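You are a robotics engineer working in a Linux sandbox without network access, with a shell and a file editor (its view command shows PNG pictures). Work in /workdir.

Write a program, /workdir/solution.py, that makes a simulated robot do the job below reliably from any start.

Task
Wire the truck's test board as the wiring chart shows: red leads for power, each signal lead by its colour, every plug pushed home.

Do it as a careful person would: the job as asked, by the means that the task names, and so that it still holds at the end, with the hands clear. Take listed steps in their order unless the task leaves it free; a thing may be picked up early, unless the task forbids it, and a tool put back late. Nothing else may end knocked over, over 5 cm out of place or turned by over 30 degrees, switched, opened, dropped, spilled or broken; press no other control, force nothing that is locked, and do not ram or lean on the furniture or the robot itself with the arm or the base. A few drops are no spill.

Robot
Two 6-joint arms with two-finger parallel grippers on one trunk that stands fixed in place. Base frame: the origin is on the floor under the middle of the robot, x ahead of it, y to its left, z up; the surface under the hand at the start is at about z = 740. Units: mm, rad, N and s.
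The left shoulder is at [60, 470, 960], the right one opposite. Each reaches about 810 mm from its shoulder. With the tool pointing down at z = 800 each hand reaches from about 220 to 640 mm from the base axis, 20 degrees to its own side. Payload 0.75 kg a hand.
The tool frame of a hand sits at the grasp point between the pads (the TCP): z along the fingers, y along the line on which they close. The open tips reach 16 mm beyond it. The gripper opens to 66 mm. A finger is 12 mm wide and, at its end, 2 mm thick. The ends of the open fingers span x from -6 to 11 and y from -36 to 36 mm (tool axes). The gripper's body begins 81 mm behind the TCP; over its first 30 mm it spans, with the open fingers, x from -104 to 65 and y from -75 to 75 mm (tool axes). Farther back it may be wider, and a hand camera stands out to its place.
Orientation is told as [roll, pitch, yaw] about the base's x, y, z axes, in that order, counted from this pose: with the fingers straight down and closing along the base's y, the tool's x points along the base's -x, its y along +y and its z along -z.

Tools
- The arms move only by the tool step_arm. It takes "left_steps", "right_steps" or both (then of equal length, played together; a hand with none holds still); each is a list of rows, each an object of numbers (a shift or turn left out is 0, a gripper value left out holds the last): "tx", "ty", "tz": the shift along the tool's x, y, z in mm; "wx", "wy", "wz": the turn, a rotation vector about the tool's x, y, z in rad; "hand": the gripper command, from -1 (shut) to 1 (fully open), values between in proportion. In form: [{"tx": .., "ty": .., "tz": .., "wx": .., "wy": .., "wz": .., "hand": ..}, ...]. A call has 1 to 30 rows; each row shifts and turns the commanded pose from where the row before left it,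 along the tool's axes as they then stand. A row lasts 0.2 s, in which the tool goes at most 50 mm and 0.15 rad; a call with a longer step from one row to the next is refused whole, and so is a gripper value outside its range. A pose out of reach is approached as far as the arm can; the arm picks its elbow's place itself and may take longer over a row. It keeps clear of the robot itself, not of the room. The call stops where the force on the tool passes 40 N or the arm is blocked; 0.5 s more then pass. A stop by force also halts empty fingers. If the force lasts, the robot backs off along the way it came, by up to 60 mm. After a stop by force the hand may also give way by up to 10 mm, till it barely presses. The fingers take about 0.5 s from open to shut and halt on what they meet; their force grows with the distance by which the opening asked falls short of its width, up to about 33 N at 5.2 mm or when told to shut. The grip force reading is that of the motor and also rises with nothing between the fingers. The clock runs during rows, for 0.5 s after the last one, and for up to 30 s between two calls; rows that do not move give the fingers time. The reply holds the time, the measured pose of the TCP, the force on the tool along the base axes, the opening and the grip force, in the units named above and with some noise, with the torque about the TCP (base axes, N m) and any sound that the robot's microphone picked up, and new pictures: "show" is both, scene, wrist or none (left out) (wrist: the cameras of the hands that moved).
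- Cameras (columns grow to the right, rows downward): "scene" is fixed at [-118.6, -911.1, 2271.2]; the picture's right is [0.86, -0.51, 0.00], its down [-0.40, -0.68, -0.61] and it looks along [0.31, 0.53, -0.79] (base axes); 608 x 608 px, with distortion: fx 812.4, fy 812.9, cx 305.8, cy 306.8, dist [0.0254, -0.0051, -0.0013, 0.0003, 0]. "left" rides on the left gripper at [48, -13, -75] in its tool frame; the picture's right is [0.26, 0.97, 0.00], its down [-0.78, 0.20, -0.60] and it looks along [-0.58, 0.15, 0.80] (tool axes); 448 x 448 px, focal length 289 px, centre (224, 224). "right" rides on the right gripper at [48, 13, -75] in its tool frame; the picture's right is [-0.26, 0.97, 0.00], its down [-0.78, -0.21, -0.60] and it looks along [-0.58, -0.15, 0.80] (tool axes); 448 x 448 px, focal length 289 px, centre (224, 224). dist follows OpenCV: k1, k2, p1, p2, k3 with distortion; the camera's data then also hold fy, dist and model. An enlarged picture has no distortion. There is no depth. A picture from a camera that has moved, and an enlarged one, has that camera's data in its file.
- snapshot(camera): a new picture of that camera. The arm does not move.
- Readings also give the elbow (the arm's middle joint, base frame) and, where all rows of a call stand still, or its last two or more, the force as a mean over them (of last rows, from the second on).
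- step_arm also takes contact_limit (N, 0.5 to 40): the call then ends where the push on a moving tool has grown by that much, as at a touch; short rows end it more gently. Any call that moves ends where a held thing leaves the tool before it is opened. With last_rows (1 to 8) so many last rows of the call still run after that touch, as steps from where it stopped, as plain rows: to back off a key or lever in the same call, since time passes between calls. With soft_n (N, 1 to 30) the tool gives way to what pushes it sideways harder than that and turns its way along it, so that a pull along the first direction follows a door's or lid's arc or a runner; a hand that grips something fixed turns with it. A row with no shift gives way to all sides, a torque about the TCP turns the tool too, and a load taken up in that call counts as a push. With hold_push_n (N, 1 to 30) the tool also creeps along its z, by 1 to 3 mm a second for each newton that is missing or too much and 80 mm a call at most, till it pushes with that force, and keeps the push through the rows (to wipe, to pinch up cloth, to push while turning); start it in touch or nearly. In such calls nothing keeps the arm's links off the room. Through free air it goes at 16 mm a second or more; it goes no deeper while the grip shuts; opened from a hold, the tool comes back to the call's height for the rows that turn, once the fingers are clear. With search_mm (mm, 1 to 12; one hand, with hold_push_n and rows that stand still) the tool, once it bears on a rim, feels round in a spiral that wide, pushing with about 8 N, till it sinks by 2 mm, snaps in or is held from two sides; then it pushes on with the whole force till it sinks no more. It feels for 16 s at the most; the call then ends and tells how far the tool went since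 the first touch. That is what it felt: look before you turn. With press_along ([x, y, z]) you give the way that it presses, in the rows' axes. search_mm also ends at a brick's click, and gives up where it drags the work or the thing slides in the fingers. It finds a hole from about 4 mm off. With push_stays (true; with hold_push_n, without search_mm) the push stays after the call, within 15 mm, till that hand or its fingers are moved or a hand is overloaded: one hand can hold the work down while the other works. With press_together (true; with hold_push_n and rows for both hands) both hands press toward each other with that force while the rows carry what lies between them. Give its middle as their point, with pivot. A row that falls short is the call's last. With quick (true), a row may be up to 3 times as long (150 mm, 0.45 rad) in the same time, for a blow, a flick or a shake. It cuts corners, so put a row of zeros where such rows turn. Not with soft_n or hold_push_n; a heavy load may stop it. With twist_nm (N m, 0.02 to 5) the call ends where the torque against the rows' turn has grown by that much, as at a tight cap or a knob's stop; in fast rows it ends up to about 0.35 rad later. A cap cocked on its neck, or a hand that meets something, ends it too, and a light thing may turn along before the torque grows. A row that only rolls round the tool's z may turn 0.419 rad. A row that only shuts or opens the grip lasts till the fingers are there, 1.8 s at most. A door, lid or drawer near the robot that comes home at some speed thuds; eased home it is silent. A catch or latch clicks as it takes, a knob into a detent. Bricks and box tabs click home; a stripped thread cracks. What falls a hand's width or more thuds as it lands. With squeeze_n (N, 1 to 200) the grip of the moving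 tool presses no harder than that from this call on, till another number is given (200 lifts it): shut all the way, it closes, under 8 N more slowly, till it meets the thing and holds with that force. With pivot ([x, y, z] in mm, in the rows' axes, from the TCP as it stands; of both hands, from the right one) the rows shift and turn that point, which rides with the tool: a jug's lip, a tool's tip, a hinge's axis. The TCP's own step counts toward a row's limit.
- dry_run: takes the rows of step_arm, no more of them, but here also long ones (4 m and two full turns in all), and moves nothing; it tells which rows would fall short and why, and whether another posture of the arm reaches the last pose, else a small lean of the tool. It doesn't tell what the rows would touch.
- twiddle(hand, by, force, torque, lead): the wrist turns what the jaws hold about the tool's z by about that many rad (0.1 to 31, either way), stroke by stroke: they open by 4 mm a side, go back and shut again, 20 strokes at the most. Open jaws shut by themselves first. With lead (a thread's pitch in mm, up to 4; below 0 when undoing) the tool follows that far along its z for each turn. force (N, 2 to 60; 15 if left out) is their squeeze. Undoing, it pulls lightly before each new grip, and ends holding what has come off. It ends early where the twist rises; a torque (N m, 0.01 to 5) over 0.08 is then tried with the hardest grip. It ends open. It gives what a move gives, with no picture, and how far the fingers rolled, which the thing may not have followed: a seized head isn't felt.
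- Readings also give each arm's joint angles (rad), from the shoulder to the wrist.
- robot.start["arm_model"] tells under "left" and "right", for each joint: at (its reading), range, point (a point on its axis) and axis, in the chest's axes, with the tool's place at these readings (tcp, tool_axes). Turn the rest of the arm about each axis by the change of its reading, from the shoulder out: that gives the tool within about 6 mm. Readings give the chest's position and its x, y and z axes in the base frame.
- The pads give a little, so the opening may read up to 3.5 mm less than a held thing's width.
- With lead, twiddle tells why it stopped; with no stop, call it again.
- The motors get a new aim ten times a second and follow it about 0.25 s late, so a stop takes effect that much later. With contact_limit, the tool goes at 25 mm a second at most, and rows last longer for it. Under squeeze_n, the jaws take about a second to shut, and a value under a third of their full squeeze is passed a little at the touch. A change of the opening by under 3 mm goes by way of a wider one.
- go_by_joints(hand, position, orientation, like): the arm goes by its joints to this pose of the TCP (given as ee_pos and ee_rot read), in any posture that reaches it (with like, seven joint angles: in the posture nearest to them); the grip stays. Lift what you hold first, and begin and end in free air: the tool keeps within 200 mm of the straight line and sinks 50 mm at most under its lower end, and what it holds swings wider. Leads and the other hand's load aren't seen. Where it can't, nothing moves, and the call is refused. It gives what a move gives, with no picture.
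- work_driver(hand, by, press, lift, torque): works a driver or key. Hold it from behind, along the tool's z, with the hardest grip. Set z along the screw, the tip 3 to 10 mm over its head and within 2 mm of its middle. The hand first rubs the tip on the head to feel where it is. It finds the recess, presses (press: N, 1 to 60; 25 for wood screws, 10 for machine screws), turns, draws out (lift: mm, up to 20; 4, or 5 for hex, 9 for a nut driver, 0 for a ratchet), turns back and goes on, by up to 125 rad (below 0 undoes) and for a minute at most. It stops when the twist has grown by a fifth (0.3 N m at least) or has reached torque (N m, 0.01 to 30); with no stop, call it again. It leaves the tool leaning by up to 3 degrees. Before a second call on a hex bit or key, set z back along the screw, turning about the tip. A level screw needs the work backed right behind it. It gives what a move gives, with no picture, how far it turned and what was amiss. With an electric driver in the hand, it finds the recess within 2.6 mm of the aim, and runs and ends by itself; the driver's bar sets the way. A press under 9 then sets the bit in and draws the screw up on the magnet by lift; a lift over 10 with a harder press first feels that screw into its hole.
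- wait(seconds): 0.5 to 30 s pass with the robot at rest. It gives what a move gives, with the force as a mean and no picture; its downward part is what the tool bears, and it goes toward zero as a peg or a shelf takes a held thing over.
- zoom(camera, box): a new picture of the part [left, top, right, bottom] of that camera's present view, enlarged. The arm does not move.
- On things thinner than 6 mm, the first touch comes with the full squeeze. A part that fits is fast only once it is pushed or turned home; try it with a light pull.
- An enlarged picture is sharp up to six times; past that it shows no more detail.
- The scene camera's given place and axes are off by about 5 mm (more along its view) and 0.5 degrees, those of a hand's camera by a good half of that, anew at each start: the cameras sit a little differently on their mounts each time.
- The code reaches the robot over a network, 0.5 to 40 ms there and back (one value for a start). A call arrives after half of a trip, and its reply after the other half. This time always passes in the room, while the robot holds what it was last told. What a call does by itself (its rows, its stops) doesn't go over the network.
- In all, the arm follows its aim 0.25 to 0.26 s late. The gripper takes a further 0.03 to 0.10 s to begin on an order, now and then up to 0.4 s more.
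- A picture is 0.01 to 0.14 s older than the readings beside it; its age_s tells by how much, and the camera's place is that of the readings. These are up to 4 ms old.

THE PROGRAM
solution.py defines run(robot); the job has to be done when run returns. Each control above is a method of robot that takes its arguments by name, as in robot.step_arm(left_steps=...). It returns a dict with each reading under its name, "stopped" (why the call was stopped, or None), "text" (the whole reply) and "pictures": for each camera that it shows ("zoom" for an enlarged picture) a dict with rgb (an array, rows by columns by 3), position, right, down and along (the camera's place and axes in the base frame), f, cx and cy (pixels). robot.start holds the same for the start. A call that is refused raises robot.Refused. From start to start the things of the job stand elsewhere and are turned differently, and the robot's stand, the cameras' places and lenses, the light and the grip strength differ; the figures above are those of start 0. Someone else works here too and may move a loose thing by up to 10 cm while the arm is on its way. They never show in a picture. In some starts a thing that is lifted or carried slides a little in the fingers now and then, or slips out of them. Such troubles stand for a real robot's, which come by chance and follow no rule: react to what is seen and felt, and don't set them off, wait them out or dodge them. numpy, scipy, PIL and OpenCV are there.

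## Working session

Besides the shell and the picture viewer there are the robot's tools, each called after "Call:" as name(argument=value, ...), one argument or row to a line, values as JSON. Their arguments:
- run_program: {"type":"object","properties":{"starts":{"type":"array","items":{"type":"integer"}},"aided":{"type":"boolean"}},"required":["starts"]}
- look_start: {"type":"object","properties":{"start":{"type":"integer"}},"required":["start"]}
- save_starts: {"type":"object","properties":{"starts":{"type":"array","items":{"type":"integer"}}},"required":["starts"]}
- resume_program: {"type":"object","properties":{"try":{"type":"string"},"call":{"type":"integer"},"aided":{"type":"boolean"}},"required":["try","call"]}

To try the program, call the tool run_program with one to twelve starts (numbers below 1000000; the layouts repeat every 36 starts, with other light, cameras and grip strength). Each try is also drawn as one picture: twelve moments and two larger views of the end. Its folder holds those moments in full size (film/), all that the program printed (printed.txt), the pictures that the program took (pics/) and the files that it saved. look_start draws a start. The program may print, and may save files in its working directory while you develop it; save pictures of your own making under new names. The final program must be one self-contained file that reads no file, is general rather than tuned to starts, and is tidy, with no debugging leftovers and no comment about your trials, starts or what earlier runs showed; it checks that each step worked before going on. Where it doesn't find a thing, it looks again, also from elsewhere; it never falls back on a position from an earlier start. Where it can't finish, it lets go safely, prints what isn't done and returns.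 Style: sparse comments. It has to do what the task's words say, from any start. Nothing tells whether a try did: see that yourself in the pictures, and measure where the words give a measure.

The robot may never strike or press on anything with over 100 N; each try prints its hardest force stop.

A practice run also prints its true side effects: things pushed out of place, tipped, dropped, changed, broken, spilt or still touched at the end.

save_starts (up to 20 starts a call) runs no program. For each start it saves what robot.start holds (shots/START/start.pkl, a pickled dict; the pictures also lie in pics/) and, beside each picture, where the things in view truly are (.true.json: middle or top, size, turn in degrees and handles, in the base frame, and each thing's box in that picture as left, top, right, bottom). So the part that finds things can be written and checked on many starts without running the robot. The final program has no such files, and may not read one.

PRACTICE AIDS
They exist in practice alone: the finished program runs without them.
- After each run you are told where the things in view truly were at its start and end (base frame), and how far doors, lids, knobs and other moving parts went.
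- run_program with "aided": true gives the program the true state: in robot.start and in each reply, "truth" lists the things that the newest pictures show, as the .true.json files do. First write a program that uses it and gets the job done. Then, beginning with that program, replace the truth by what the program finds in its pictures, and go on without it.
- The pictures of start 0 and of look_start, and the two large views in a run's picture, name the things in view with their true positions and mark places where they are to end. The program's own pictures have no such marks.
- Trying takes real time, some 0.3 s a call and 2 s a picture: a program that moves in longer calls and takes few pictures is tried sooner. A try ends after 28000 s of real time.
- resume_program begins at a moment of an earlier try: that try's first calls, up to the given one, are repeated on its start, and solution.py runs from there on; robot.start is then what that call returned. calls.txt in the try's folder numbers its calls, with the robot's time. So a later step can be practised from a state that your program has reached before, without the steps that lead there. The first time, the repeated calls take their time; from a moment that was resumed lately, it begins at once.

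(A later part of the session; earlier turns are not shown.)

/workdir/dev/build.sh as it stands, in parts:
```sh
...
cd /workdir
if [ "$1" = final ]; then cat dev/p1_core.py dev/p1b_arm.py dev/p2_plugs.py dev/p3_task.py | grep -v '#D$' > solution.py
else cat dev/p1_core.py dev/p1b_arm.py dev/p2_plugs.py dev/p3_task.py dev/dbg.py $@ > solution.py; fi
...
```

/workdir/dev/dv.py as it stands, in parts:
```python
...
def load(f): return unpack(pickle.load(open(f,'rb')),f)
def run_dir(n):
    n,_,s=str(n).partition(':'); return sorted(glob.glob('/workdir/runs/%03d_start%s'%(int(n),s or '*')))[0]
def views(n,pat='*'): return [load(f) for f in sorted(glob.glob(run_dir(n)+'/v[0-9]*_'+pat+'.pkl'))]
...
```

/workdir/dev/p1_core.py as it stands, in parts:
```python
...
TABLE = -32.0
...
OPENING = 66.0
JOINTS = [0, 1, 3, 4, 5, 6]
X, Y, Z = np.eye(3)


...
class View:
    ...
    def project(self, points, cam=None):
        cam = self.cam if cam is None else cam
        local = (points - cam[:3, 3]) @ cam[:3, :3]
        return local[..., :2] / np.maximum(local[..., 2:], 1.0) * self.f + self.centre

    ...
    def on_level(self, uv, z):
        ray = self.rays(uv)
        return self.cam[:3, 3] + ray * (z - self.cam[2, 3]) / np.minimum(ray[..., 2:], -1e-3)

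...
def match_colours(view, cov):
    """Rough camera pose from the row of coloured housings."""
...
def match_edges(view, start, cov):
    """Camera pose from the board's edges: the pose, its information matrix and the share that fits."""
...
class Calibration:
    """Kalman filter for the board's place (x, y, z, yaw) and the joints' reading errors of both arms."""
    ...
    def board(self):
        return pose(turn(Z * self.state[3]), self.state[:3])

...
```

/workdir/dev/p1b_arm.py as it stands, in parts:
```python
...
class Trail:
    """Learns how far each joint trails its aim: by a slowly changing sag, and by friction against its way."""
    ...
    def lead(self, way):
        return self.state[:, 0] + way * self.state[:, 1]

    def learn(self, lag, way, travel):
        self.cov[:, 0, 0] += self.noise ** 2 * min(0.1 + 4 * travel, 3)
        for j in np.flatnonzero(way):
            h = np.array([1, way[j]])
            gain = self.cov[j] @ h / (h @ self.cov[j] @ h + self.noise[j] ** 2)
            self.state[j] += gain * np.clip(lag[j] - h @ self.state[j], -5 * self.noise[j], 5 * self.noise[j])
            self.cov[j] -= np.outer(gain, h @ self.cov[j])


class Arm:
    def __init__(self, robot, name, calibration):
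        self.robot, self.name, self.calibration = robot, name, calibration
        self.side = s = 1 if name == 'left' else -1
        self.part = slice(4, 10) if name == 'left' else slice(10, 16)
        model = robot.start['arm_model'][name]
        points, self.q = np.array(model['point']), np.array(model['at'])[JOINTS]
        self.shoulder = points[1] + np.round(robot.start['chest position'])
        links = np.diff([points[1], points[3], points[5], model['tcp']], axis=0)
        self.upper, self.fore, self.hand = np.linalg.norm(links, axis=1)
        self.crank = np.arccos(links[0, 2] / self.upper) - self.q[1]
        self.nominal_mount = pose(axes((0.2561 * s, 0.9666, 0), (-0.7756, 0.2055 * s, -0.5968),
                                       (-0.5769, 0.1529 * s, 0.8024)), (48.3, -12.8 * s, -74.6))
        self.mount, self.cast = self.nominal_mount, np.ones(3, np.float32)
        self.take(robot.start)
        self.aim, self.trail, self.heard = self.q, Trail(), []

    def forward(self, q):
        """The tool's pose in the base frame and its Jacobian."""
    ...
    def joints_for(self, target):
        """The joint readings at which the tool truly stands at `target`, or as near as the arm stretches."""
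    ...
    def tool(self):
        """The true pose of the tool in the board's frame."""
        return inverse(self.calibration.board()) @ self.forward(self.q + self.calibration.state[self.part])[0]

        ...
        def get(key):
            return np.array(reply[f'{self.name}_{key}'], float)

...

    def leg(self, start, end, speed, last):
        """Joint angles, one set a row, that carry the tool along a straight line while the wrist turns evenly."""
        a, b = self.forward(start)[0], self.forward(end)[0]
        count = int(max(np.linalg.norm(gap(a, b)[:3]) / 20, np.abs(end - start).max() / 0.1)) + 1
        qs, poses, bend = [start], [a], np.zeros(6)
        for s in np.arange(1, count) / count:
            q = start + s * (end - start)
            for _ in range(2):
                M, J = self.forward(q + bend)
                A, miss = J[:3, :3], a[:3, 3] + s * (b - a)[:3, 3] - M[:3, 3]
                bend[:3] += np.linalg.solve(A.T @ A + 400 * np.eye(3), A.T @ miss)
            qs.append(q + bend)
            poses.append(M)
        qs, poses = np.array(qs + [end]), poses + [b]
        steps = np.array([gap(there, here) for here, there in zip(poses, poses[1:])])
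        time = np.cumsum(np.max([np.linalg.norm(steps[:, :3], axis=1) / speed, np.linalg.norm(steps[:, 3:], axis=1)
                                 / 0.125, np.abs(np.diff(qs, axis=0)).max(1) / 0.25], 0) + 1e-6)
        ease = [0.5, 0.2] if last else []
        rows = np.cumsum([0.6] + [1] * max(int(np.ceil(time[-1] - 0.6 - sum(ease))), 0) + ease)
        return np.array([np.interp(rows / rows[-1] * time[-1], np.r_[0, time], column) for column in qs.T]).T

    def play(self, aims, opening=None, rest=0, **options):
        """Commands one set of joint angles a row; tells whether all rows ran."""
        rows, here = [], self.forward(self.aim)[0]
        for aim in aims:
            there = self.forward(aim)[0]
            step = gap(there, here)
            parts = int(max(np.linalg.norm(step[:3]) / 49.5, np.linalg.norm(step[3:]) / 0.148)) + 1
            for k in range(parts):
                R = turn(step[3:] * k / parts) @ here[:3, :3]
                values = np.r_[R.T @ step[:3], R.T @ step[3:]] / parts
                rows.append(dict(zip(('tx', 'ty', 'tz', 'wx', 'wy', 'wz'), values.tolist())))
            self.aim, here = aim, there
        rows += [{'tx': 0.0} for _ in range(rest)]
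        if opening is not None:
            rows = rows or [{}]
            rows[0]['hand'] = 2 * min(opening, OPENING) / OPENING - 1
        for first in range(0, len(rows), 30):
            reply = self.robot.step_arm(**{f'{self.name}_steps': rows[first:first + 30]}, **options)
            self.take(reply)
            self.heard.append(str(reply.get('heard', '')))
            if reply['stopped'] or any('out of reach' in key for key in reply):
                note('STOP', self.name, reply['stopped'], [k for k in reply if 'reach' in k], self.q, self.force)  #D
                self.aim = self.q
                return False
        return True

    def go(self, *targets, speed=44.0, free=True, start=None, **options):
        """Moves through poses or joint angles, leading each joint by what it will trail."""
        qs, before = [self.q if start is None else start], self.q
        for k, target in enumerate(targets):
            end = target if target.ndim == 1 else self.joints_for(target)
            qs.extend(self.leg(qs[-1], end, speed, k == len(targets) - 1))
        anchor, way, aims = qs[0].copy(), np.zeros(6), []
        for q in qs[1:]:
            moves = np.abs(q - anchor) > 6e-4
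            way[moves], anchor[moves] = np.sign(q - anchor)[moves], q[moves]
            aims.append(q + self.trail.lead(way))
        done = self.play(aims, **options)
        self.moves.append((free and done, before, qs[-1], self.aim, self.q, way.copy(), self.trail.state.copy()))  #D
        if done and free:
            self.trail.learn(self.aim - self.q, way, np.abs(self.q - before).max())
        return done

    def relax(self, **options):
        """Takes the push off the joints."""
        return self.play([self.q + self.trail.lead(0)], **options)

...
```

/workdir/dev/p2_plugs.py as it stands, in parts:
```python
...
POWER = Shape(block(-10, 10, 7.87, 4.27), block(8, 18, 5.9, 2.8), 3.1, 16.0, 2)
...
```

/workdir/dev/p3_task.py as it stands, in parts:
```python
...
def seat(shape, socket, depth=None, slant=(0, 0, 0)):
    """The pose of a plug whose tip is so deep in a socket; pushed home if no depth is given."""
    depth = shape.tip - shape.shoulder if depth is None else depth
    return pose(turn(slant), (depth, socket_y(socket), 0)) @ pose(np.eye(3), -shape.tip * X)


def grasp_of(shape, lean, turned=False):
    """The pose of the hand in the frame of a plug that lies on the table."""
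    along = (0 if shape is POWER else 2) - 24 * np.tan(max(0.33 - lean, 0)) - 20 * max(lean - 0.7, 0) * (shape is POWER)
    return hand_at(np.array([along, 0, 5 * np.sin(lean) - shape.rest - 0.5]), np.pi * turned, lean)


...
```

View /workdir/out/m.png

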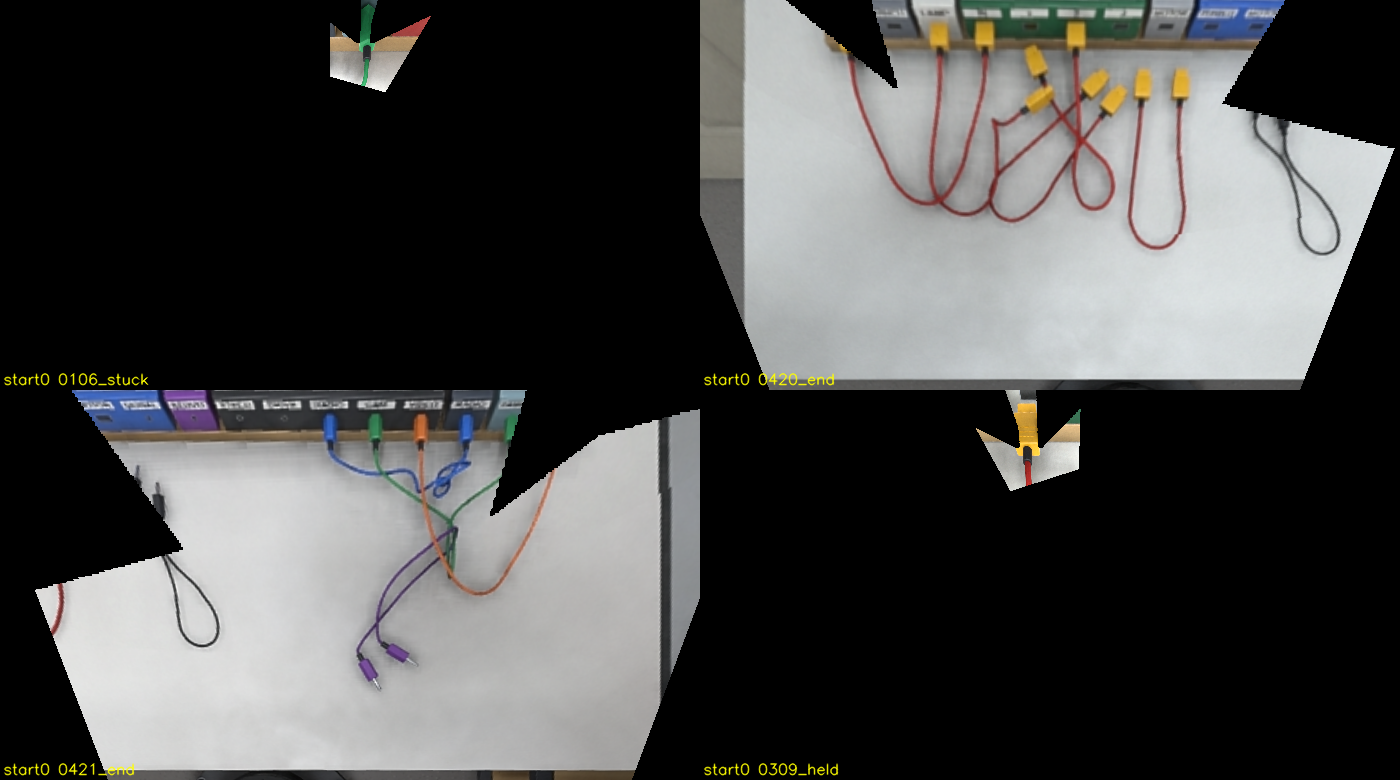

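```bash
cd /workdir/dev; cat > o4.py <<'E'
from dv import *
np.set_printoptions(precision=1)
cov=np.diag(np.r_[[4.]*3,[.015]*3]**2)
for s in range(12):
    for v in views('16:%d'%s,'survey'):
        out=[]
        for w in v.all:
            st,like=match_colours(w,cov)
            cam,info,share=match_edges(w,st,cov)
            P=np.array([-150,v.cam[1,3],TABLE]); uv=w.project(P,cam); 
            out.append('%.2f %.2f %s'%(like,share,(w.on_level(uv,TABLE)-P)[:2]))
        print(s,v.name[0],' | '.join(out))
E
python3 o4.py
```

```text
0 l 0.85 0.21 [-3.9 -3. ] | 0.85 0.80 [ 0.7 -4.3] | 0.83 0.85 [ 0.2 -3.9]
0 r 0.89 0.57 [ 1.7 -0.6] | 0.85 0.81 [0.3 0.2] | 0.88 0.79 [0.5 0.3]
1 l 0.87 0.50 [ 2.1 -9.2] | 0.86 0.77 [-0.2 -9.8] | 0.84 0.77 [-0.5 -9.5]
1 r 0.88 0.38 [ 1.2 -5. ] | 0.86 0.62 [ 3.5 -5.7] | 0.87 0.73 [ 1.8 -5.5]
2 l 0.86 0.34 [ 3.9 -1. ] | 0.85 0.78 [ 0.9 -1.1] | 0.84 0.74 [ 0.3 -1.3]
2 r 0.88 0.46 [-1.2  0.1] | 0.86 0.82 [-3.2 -0. ] | 0.87 0.80 [-3.4  0.1]
3 l 0.87 0.08 [-0.  -2.2] | 0.87 0.75 [ 2.  -2.6] | 0.83 0.81 [ 1.3 -2.6]
3 r 0.89 0.40 [ 2.4 -3.5] | 0.86 0.66 [ 4.7 -3.2] | 0.89 0.68 [ 4.5 -2.8]
4 l 0.87 0.08 [-9.1 -4.2] | 0.87 0.68 [-3.8 -4.6] | 0.85 0.71 [-3.7 -4.3]
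4 r 0.88 0.41 [ 0.5 -5.8] | 0.86 0.75 [ 2.  -6.1] | 0.88 0.72 [ 1.3 -5.8]
5 l 0.85 0.07 [-3.4 -2.2] | 0.86 0.67 [ 0.2 -2.1] | 0.84 0.67 [ 0.  -1.9]
5 r 0.88 0.47 [0.6 0.1] | 0.87 0.81 [1.3 1.9] | 0.87 0.79 [1.6 2.1]
6 l 0.85 0.43 [1.3 0. ] | 0.85 0.81 [ 1.9 -0.1] | 0.84 0.87 [ 2.4 -0.7]
6 r 0.87 0.42 [-1.6  4.2] | 0.85 0.77 [-2.9  6.1] | 0.87 0.71 [-2.4  6.5]
7 l 0.86 0.41 [5.9 2. ] | 0.86 0.79 [3.4 2.7] | 0.84 0.81 [3.4 2.7]
7 r 0.88 0.44 [-2.7  0.3] | 0.84 0.80 [-3.3  0.6] | 0.86 0.83 [-2.8  0.4]
8 l 0.86 0.31 [-2.2 -4.4] | 0.85 0.84 [-0.1 -3.3] | 0.84 0.84 [-0.8 -3.2]
8 r 0.87 0.35 [-1.5 -4.9] | 0.85 0.64 [ 0.3 -6.5] | 0.87 0.63 [-0.7 -6.2]
9 l 0.86 0.29 [1.3 5.6] | 0.87 0.75 [3.7 4. ] | 0.84 0.82 [3.7 4. ]
9 r 0.88 0.32 [-2.8  1.2] | 0.86 0.71 [-0.2  2.9] | 0.88 0.68 [-0.6  2.9]
10 l 0.87 0.46 [0.7 0.2] | 0.86 0.84 [ 0.2 -0.4] | 0.84 0.86 [-0.4 -0.1]
10 r 0.88 0.48 [-0.8  0.3] | 0.85 0.75 [-0.5 -2.7] | 0.88 0.82 [-0.5 -3.1]
11 l 0.86 0.32 [-3.3 -6.5] | 0.86 0.80 [-2.8 -6.1] | 0.85 0.84 [-3.7 -6.1]
11 r 0.88 0.48 [ 5.1 -9.7] | 0.84 0.80 [ 6.4 -8.6] | 0.87 0.77 [ 5.9 -8.8]
```

```bash
cd /workdir; for v in 187 226 304 309 419; do grep " v$v " runs/015_start0/notes.txt | head -11 | cut -c1-100; echo; done; python3 dev/dv.py 15 187-189,226-228,304,309
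```

```text
1180 v187  held 0.92 [ 5.9  0.  12.4] [ 0.1 -0.  -0.2] [ 0.   0.  -0.1] 14.8
1182 v187  pre [-2.8  0.1  0.7]
1184 v187  try [-0.1 -1.6  0. ] [-10.7   7.7   6.9]
1186 v187  push 10.0 [ 0.5 -1.3 -1.3] [-18.9  13.9  10.7] 

1406 v226  held 0.90 [ 5.6  0.1 12.1] [-0. -0.  0.] [-0.1 -0.2  0.3] 14.8
1408 v226  pre [-2.  -0.6  2. ]
1411 v226  try [ 0.7 -0.9  0.7] [-9.4  7.5  3.7]
1412 v226  push 10.0 [ 1.1 -1.2  0.3] [-18.3  15.2   9.2] 
1413 v226  push 14.0 [ 1.3 -1.2 -0.1] [-23.7  18.1  13.3] 

1820 v304  held 0.92 [ 5.5  0.1 14. ] [ 0.   0.  -0.1] [ 0.1 -0.   0. ] 14.8
1822 v304  pre [-3.7  0.6  1.1]
1824 v304  try [ 1.  -0.4 -0. ] [-6.6  2.5  3.1]
1826 v304  push 10.0 [ 1.9 -0.4 -0.1] [-17.1   7.4  11.2] 
1827 v304  push 14.0 [ 7.4 -0.3  0. ] [-12.7   6.1   7.3] snap
1834 v304  pairs [(7, 9, 26), (4, 8, 48), (2, 3, 31), (0, 1, 28)]

1846 v309  held 0.92 [ 4.   0.1 13.4] [0. 0. 0.] [-0.1  0.2 -0. ] 14.8
1849 v309  pre [-5.1  0.8 -1.5]
1851 v309  try [ 1.6 -0.2  0. ] [-8.6  3.1  5.9]
1852 v309  push 10.0 [ 5.6 -0.2 -0.2] [-12.7   3.2   7.6] 
1853 v309  push 14.0 [ 8.1 -0.2 -0.1] [-16.8   4.5  11.4] snap
1862 v309  pairs [(2, 7, 60), (1, 3, 37), (0, 4, 40)]

2541 v419  held 0.92 [ 1.1 -0.  12.2] [ 0.1 -0.  -0.2] [ 0.1  0.3 -0.1] 14.8
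2543 v419  pre [-1.6 -0.6  0.5]
2545 v419  try [ 0.9 -0.7  0.5] [-14.8   4.4   8.9]
2546 v419  push 10.0 [ 5.3 -0.6  0. ] [-13.3   4.9   6.6] 
2548 v419  push 14.0 [ 7.5 -0.6 -0.1] [-17.7   6.4  10.4] snap
```

View /workdir/out/m.png

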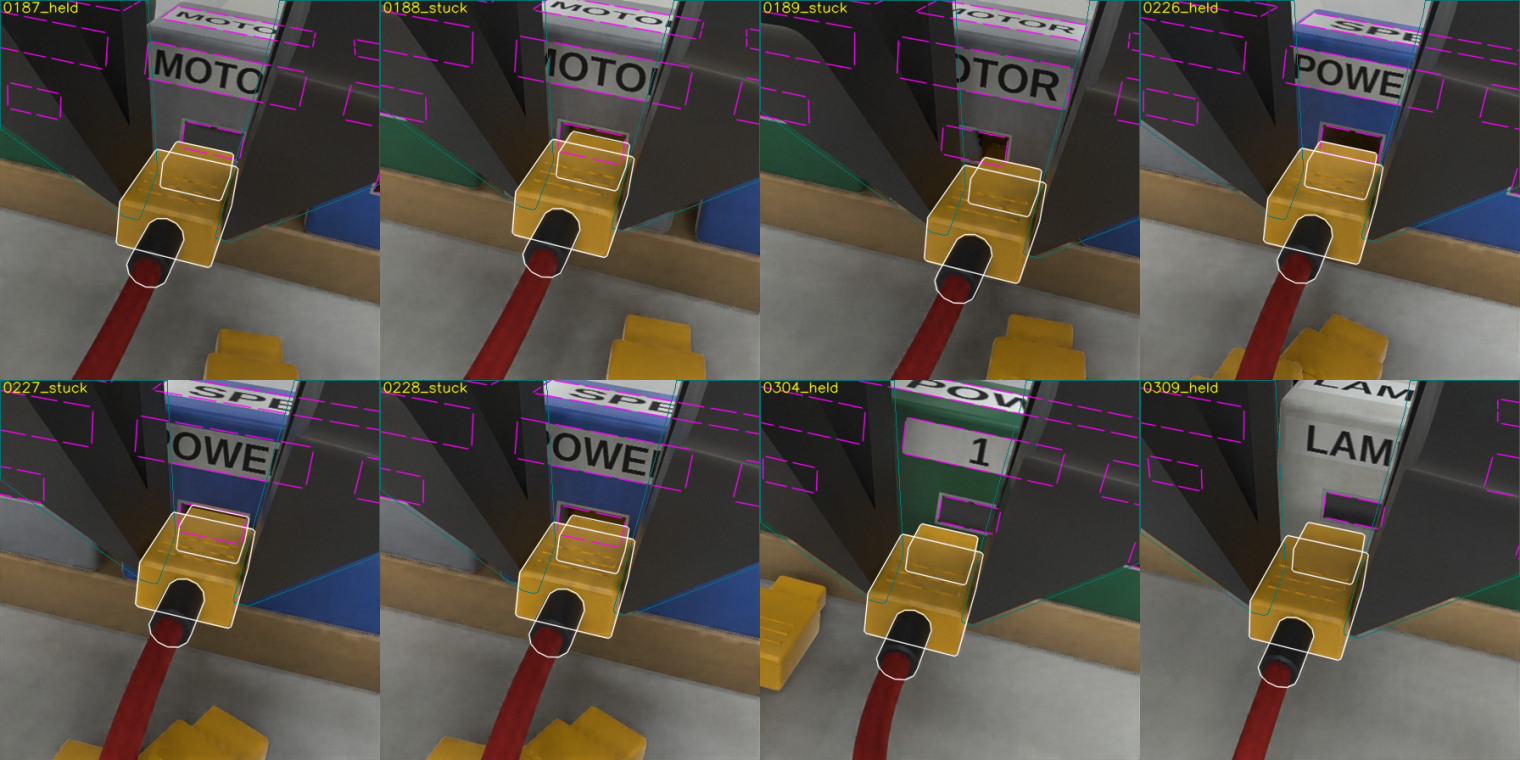

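```bash
cd /workdir; grep -l 'search_mm\|hold_push' dev/*.py runs/*/solution.py; awk '$1>=1180 && $1<=1232 || $1>=1406 && $1<=1460' runs/015_start0/notes.txt | grep ' pre \| try \|push 10' | cut -c1-70 | paste - - - | tr -s ' ' | cut -c1-200
```

```text
dev/e2.py
dev/e4.py
runs/008_start0/solution.py
runs/014_start0/solution.py
1182 v187 pre [-2.8 0.1 0.7]	1184 v187 try [-0.1 -1.6 0. ] [-10.7 7.7 6.9]	1186 v187 push 10.0 [ 0.5 -1.3 -1.3] [-18.9 13.9 10.7] 
1188 v188 pre [-0.7 0.5 0.4]	1190 v188 try [-0.3 -3.3 -1.5] [-8. 5.2 2.3]	1191 v188 push 10.0 [-0.3 -7.7 -4.4] [-9.7 4.2 2.4] 
1194 v189 pre [-3.7 -0.1 0.1]	1196 v189 try [ 0.3 -1.4 -0.2] [-13. 8.7 8.3]	1197 v189 push 10.0 [ 0.6 -1.6 -0.5] [-20. 15.6 12.1] 
1200 v190 pre [-1.5 -0.8 -0.6]	1202 v190 try [ 0.1 -1.6 0. ] [-10.6 8.3 6.9]	1203 v190 push 10.0 [ 0.5 -1.8 -0.4] [-19. 14.3 12. ] 
1205 v191 pre [-1.6 -0.3 -1. ]	1208 v191 try [ 0.1 -1.4 -0.1] [-12.3 9.5 6.2]	1209 v191 push 10.0 [ 0.5 -1.6 -0.5] [-18.6 13.9 11.3] 
1211 v192 pre [-2.2 0.6 1.2]	1213 v192 try [ 0.2 -1.1 -0.1] [-10.5 7.9 6.7]	1214 v192 push 10.0 [ 0.7 -1.3 -0.6] [-19.5 13.4 11.6] 
1217 v193 pre [-1.7 1. -0.6]	1219 v193 try [ 0.3 -1.8 -0.3] [-11.2 8.2 7.4]	1220 v193 push 10.0 [ 0.6 -2. -0.6] [-19.7 13.3 11.3] 
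1223 v194 pre [-3.1 -1. -0. ]	1225 v194 try [ 0.1 -1.7 -0.2] [-11.7 7.7 6.2]	1226 v194 push 10.0 [ 0.5 -1.8 -0.6] [-20.4 14.5 12.5] 
1408 v226 pre [-2. -0.6 2. ]	1411 v226 try [ 0.7 -0.9 0.7] [-9.4 7.5 3.7]	1412 v226 push 10.0 [ 1.1 -1.2 0.3] [-18.3 15.2 9.2] 
1416 v227 pre [-2.8 0. 0.9]	1418 v227 try [ 0.2 -1.4 -0.9] [-9.8 8.2 4.9]	1419 v227 push 10.0 [ 0.5 -1.8 -1.3] [-18.6 14.7 9.1] 
1421 v228 pre [-2. -0.3 0.1]	1424 v228 try [-0.2 -3.1 -1.1] [-8.1 6.4 2.7]	1425 v228 push 10.0 [-0.2 -5.8 -2.9] [-8.5 4.1 1. ] 
1427 v229 pre [-3.2 0.5 0.3]	1429 v229 try [ 0.4 -1.4 0.3] [-9.5 8. 6.2]	1431 v229 push 10.0 [ 0.7 -1.4 -0.1] [-17.4 14.7 9.1] 
1433 v230 pre [-2.2 -0.5 0.4]	1435 v230 try [-0.2 -3.7 -2.8] [-7.1 4.2 0.9]	1436 v230 push 10.0 [-0.3 -6.6 -4.5] [-9.2 5.1 1.1] 
1439 v231 pre [-2.5 0.1 -0.7]	1441 v231 try [ 0.2 -1.1 -0. ] [-9.5 8. 3.9]	1442 v231 push 10.0 [ 0.6 -1.3 -0.3] [-15.5 11.7 8.4] 
1445 v232 pre [-2.4 -0.1 -0. ]	1447 v232 try [ 0.6 -1. 0.1] [-9.6 7.9 3.6]	1448 v232 push 10.0 [ 0.9 -1.4 -0.2] [-18.7 15. 11. ] 
1451 v233 pre [-1.1 -0.4 0.3]	1453 v233 try [ 0.1 -1.3 0.3] [-8.4 6.2 2.3]	1454 v233 push 10.0 [ 0.4 -1.3 -1.4] [-15.5 12.4 8.4] 
```

```bash
cd /workdir; grep -n -B3 -A8 'search_mm\|hold_push' dev/e4.py | cut -c1-190 | head -60; cut -c1-170 runs/014_start0/printed.txt | head -50
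```

```text
3-    c, arms = restore(robot)
4-    for h, col, k in (('left', 'yellow', 6),):
5-        a = arms[h]; G = a.G; sh = shape_of(col)
6:        r = a.send([{'tx': 0.0}] * 5, hold_push_n=15, search_mm=6, press_along=(a.tool()[:3, :3].T @ X).tolist()); print(r.get('heard'))
7-        tip = lambda: apply(a.tool() @ G, [sh.tip, 0, 0]) - [0, socket_y(k), 0]
8-        a.cmd = a.reading; q0 = a.q.copy(); D = []
9-        T0 = a.reading
10-        def qat(d): return a.solve(shifted(T0, d), q0)
11-        for d in [(3,0,0),(6,0,0),(9,0,0),(4,5,0),(4,10,0),(4,0,0),(4,-6,0),(4,-12,0),(4,0,0),(4,0,5),(4,0,10),(4,0,0),(4,0,-5),(4,0,-10),(4,0,0),(7,7,7),(11,14,14),(2,0,0)]:
12-            qc = qat(np.array(d, float)); r = play(a, [qc], rest=4)
13-            J = a.forward(a.q)[1]; tau = -(J[:3].T @ r[h + '_mean force'] / 1000 + J[3:].T @ r[h + '_wrist_torque'])
14-            D.append((qc - a.q, tau)); print(d, tip(), r[h + '_mean force'], r[h + '_wrist_torque'], np.round((qc - a.q) * 1000), tau)
snap
(3, 0, 0) [ 7.61 -0.38  0.32] [-4.71, 2.94, 0.26] [-0.07, -0.08, -0.02] [ -4.   6. -12.   3.   3.  -8.] [-0.21 -0.7  -1.69 -0.25 -0.85 -0.01]
(6, 0, 0) [ 7.75 -0.38  0.19] [-9.7, 6.43, 2.4] [-0.02, -0.09, 0.05] [ -8.   8. -14.   1.  -8.  -9.] [-0.17 -0.57 -3.12 -0.42 -1.93 -0.06]
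(9, 0, 0) [ 7.81 -0.52  0.12] [-13.87, 9.01, 5.52] [0.03, -0.08, 0.04] [-12.  13. -22.   0. -10. -12.] [-0.36  0.31 -3.83 -0.48 -2.72 -0.03]
(4, 5, 0) [ 7.69 -0.39  0.19] [-3.52, 1.04, 7.04] [0.07, 0.0, 0.08] [-12.  -1.   2.   0.  -6.  -4.] [-0.6   3.35  0.99  0.05 -0.33 -0.05]
(4, 10, 0) [ 7.63 -0.36  0.3 ] [1.47, -3.99, 2.66] [-0.01, 0.03, 0.03] [-18.  -5.   9.   2.  -1.  -6.] [-1.33  2.14  2.1  -0.05  0.91 -0.03]
(4, 0, 0) [ 7.49 -0.34  0.38] [-3.93, 2.55, -1.71] [-0.08, -0.03, -0.02] [ -5.   9. -16.   2.   3.  -2.] [-0.13 -1.7  -2.05 -0.33 -0.81 -0.01]
(4, -6, 0) [ 7.61 -0.36  0.21] [-8.11, 7.33, 1.37] [0.01, -0.04, -0.03] [  4.  14. -24.  -4.  -4.   0.] [ 0.69 -1.11 -3.28 -0.19 -1.98  0.03]
(4, -12, 0) [ 7.64 -0.3  -0.13] [-16.68, 13.06, 7.89] [0.01, -0.01, 0.03] [ 11.  18. -30.  -6. -13.   5.] [ 0.58  0.78 -4.74 -0.4  -3.65 -0.03]
(4, 0, 0) [ 7.69 -0.21 -0.13] [-9.46, 6.08, 10.78] [0.12, 0.05, 0.17] [ -5.   0.   3.  -9. -20.  -2.] [-0.13  4.04 -0.58 -0.06 -1.77 -0.11]
(4, 0, 5) [ 7.49 -0.22  0.07] [-5.25, 3.13, 4.28] [0.06, -0.08, 0.08] [-5. -8. -0. -5. -9. -0.] [-0.2   1.39 -0.71 -0.07 -0.93 -0.05]
(4, 0, 10) [ 7.38 -0.23  0.25] [-0.89, -0.04, -0.78] [-0.03, -0.05, 0.02] [ -4. -17.  -1.  -2.  -1.  -4.] [-0.29 -0.5  -0.4  -0.14 -0.07 -0.03]
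(4, 0, 0) [ 7.58 -0.23  0.05] [-5.78, 3.09, 4.58] [0.06, 0.08, 0.09] [ -4.   2.  -1. -12. -16.   4.] [-0.38  1.38 -0.86 -0.21 -1.06 -0.06]
(4, 0, -5) [ 7.7  -0.23 -0.01] [-11.42, 7.24, 7.71] [0.08, 0.07, 0.13] [ -4.  12.  -2. -14. -22.   5.] [-0.28  1.93 -2.28 -0.35 -2.23 -0.09]
(4, 0, -10) [ 7.92 -0.31 -0.26] [-17.37, 10.93, 14.58] [0.2, 0.03, 0.19] [ -4.  21.  -2. -15. -30.   6.] [-0.47  4.56 -2.57 -0.3  -3.29 -0.1 ]
(4, 0, 0) [ 7.72 -0.27 -0.16] [-10.71, 6.33, 9.56] [0.05, -0.05, 0.07] [ -4.   3.  -4.  -5. -11.  -2.] [-0.53  3.28 -1.22 -0.17 -1.83 -0.05]
(7, 7, 7) [ 7.86 -0.16  0.22] [-3.02, -1.39, 2.8] [0.09, -0.02, 0.1] [-16. -16.   9.  -9.  -9.   0.] [-1.54  1.3   0.36 -0.28 -0.06 -0.06]
(11, 14, 14) [ 7.28 -0.24  0.4 ] [5.62, -9.12, -6.79] [-0.04, 0.06, -0.06] [-28. -27.   7. -12.   6.  11.] [-2.44 -2.08  1.37 -0.46  1.83  0.04]
(2, 0, 0) [ 7.31 -0.06  0.34] [0.63, -1.44, -4.87] [-0.01, 0.09, 0.02] [  1.   6.  -8. -13.   2.  12.] [-0.44 -2.57 -1.09 -0.34  0.06 -0.02]
0 [10.74 -1.55] 3.3609457822822635
1 [1.08 1.21] 12.211210472895477
2 [5.63 1.54] 5.143359640545195
3 [ 8.02 -3.38] 5.7553635376475585
4 [ 4.8  -2.51] 6.577893422396667
5 [16.01  0.34] 6.444282961176502
```

```bash
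cd /workdir/dev; cat > o5.py <<'E'
from dv import *
np.set_printoptions(precision=2)
st,log,mv=pickle.load(open(run_dir(15)+'/log.pkl','rb'))
class Rb: pass
r=Rb(); r.start=st
for n in ('left','right'):
    a=Arm(r,n,Calibration())
    rep=[x[2] for x in log if x[0]=='step_arm' and n+'_steps' in x[1]]
    qs=np.array([np.array(x[n+'_joint angles'])[JOINTS] for x in rep])
    L=[];T=[];k=0;Q=[]
    for free,before,goal,aim,q,way,state in mv:
        d=np.abs(qs[k:k+6]-q).max(1)
        if not len(d) or d.min()>.003: continue
        k+=d.argmin(); x=rep[k]; J=a.forward(q)[1]
        L.append(aim-q); T.append(-(J[:3].T@x[n+'_contact_force']/1000+J[3:].T@x[n+'_wrist_torque'])); Q.append(np.r_[q,k]); k+=1
    L,T,Q=map(np.array,(L,T,Q)); dL,dT=np.diff(L,axis=0),np.diff(T,axis=0); ok=(np.abs(np.diff(Q[:,:6],axis=0)).max(1)<.05)&(np.diff(Q[:,6])==1)&(np.abs(dL).max(1)<.05)
    print(n,len(L),ok.sum())
    for j in range(6):
        c=np.linalg.lstsq(dL[ok],dT[ok,j],rcond=None)[0]; k1=dL[ok,j]@dT[ok,j]/(dL[ok,j]@dL[ok,j])
        print(j,c.round(),'res %.2f of %.2f'%((dL[ok]@c-dT[ok,j]).std(),dT[ok,j].std()),'diag %.0f res %.2f'%(k1,(k1*dL[ok,j]-dT[ok,j]).std()))
E
python3 o5.py
```

```text
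left 840 471
0 [68. 21. 10. 22. -8.  1.] res 0.44 of 0.56 diag 66 res 0.45
1 [  1. 162.  44.  13. -70. -13.] res 0.67 of 1.08 diag 185 res 0.89
2 [ 20.  97. 122.  26.  90.  -5.] res 0.45 of 1.17 diag 142 res 0.97
3 [25.  3.  3.  9.  1. -1.] res 0.12 of 0.21 diag 25 res 0.19
4 [ 1. -6. 65.  5. 96. -1.] res 0.30 of 1.08 diag 118 res 0.52
5 [-5.  0. -0.  8.  1. 10.] res 0.04 of 0.06 diag 6 res 0.05
right 303 166
0 [ 92. -19.  -4.   0. -16. -15.] res 0.41 of 0.51 diag 75 res 0.42
1 [ 19. 109.  53. -17. -26. -50.] res 0.58 of 0.64 diag 36 res 0.63
2 [-10. 158. 154.  60.  71.  12.] res 0.49 of 0.77 diag 53 res 0.75
3 [20. 13. 10. 16. -2.  6.] res 0.11 of 0.15 diag 11 res 0.15
4 [-18.  62.  71.  55.  51.  39.] res 0.27 of 0.44 diag 57 res 0.39
5 [-1. -2. -1.  3.  1.  3.] res 0.03 of 0.03 diag 1 res 0.03
```

```bash
cd /workdir; cp dev/p3_task.py dev/old_p3.txt; python3 - <<'E'
p='dev/p1b_arm.py'; s=open(p).read()
s=s.replace('''    def learn(self, lag, way, travel):
        self.cov[:, 0, 0] += self.noise ** 2 * min(0.1 + 4 * travel, 3)
''','''    def wander(self, travel):
        self.cov[:, 0, 0] += self.noise ** 2 * min(0.1 + 6 * travel, 4)

    def learn(self, lag, way):
''')
s=s.replace("def leg(self, start, end, speed, last):","def leg(self, start, end, speed, ease):")
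s=s.replace('''        ease = [0.5, 0.2] if last else []
''','')
old=s[s.index('    def go(self'):s.index('    def relax(')]
new='''    def go(self, *targets, speed=44.0, exact=False, start=None, **options):
        """Moves through poses or joint angles, leading each joint by what it will trail."""
        qs, before = [self.q if start is None else start], self.q
        ease = [step / speed for step in (22, 11, 5, 3.5, 3, 2) if step < speed] if exact else [0.5, 0.2]
        for k, target in enumerate(targets):
            end = target if target.ndim == 1 else self.joints_for(target)
            qs.extend(self.leg(qs[-1], end, speed, ease if k == len(targets) - 1 else []))
        anchor, self.way, aims = qs[0].copy(), np.zeros(6), []
        for q in qs[1:]:
            moves = np.abs(q - anchor) > 6e-4
            self.way[moves], anchor[moves] = np.sign(q - anchor)[moves], q[moves]
            aims.append(q + self.trail.lead(self.way))
        done = self.play(aims, **options)
        self.moves.append((exact and done, before, qs[-1], self.aim, self.q, self.way.copy(), self.trail.state.copy()))  #D
        self.trail.wander(np.abs(self.q - before).max())
        if done and exact:
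            self.trail.learn(self.aim - self.q, self.way)
        return done

    def press(self, target, point, force):
        """Aims past the target, so that the soft joints give just this force at a point of the tool."""
        q = self.joints_for(target)
        M, J = self.forward(q)
        force = self.calibration.board()[:3, :3] @ force
        torques = J.T @ np.r_[force, np.cross(M[:3, :3] @ point, force)] / 1000
        aim = q + self.trail.lead(self.way) + torques / STIFFNESS
        return self.play([(self.aim + aim) / 2, aim])

'''
s=s.replace(old,new)
s=s.replace("self.aim, self.trail, self.heard = self.q, Trail(), []","self.aim, self.way, self.trail, self.heard = self.q, np.zeros(6), Trail(), ''")
s=s.replace("self.heard.append(str(reply.get('heard', '')))","self.heard += str(reply.get('heard', ''))")
open(p,'w').write(s)
p='dev/p1_core.py'; s=open(p).read()
s=s.replace("JOINTS = [0, 1, 3, 4, 5, 6]\n","JOINTS = [0, 1, 3, 4, 5, 6]\nSTIFFNESS = np.array([75.0, 185.0, 150.0, 25.0, 100.0, 10.0])\n")
open(p,'w').write(s)
E
cd dev; cat > o6.py <<'E'
from dv import *
st,log,mv=pickle.load(open(run_dir(15)+'/log.pkl','rb'))
class Rb: pass
r=Rb(); r.start=st; c=Calibration(); c.state[:2]=533,-10; a=Arm(r,'left',c)
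for k in (0,3,6,9):
  for lean in (.35,.52,.7):
    H=seat(POWER,k)@grasp_of(POWER,lean); q=a.joints_for(H); M,J=a.forward(q)
    Jp=J[:3]+np.cross(J[3:].T,18*X).T
    C=Jp@np.diag(1/STIFFNESS)@Jp.T/1000
    print(k,lean,C[:,0],np.linalg.inv(C).round(2).tolist())
E
python3 o6.py
```

```text
0 0.35 [1.65 0.2  1.37] [[1.65, -0.2, -1.22], [-0.2, 0.33, 0.19], [-1.22, 0.19, 1.44]]
0 0.52 [1.47 0.06 1.32] [[1.97, -0.2, -1.42], [-0.2, 0.32, 0.21], [-1.42, 0.21, 1.57]]
0 0.7 [1.51 0.3  1.39] [[2.17, -0.3, -1.57], [-0.3, 0.34, 0.25], [-1.57, 0.25, 1.64]]
3 0.35 [1.85 0.82 1.29] [[1.47, -0.49, -1.03], [-0.49, 0.45, 0.42], [-1.03, 0.42, 1.21]]
3 0.52 [1.66 0.7  1.24] [[1.7, -0.54, -1.16], [-0.54, 0.46, 0.46], [-1.16, 0.46, 1.29]]
3 0.7 [1.57 0.8  1.2 ] [[1.94, -0.63, -1.29], [-0.63, 0.48, 0.5], [-1.29, 0.5, 1.35]]
6 0.35 [2.6  1.8  1.24] [[1.3, -0.75, -0.83], [-0.75, 0.69, 0.55], [-0.83, 0.55, 0.93]]
6 0.52 [2.41 1.62 1.23] [[1.4, -0.78, -0.9], [-0.78, 0.71, 0.6], [-0.9, 0.6, 0.98]]
6 0.7 [2.23 1.55 1.16] [[1.52, -0.83, -0.96], [-0.83, 0.73, 0.62], [-0.96, 0.62, 1.01]]
9 0.35 [3.94 3.18 1.16] [[1.46, -1.23, -0.72], [-1.23, 1.28, 0.65], [-0.72, 0.65, 0.66]]
9 0.52 [3.79 2.84 1.27] [[1.38, -1.15, -0.77], [-1.15, 1.22, 0.7], [-0.77, 0.7, 0.72]]
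9 0.7 [3.56 2.62 1.24] [[1.4, -1.15, -0.8], [-1.15, 1.22, 0.73], [-0.8, 0.73, 0.75]]
```

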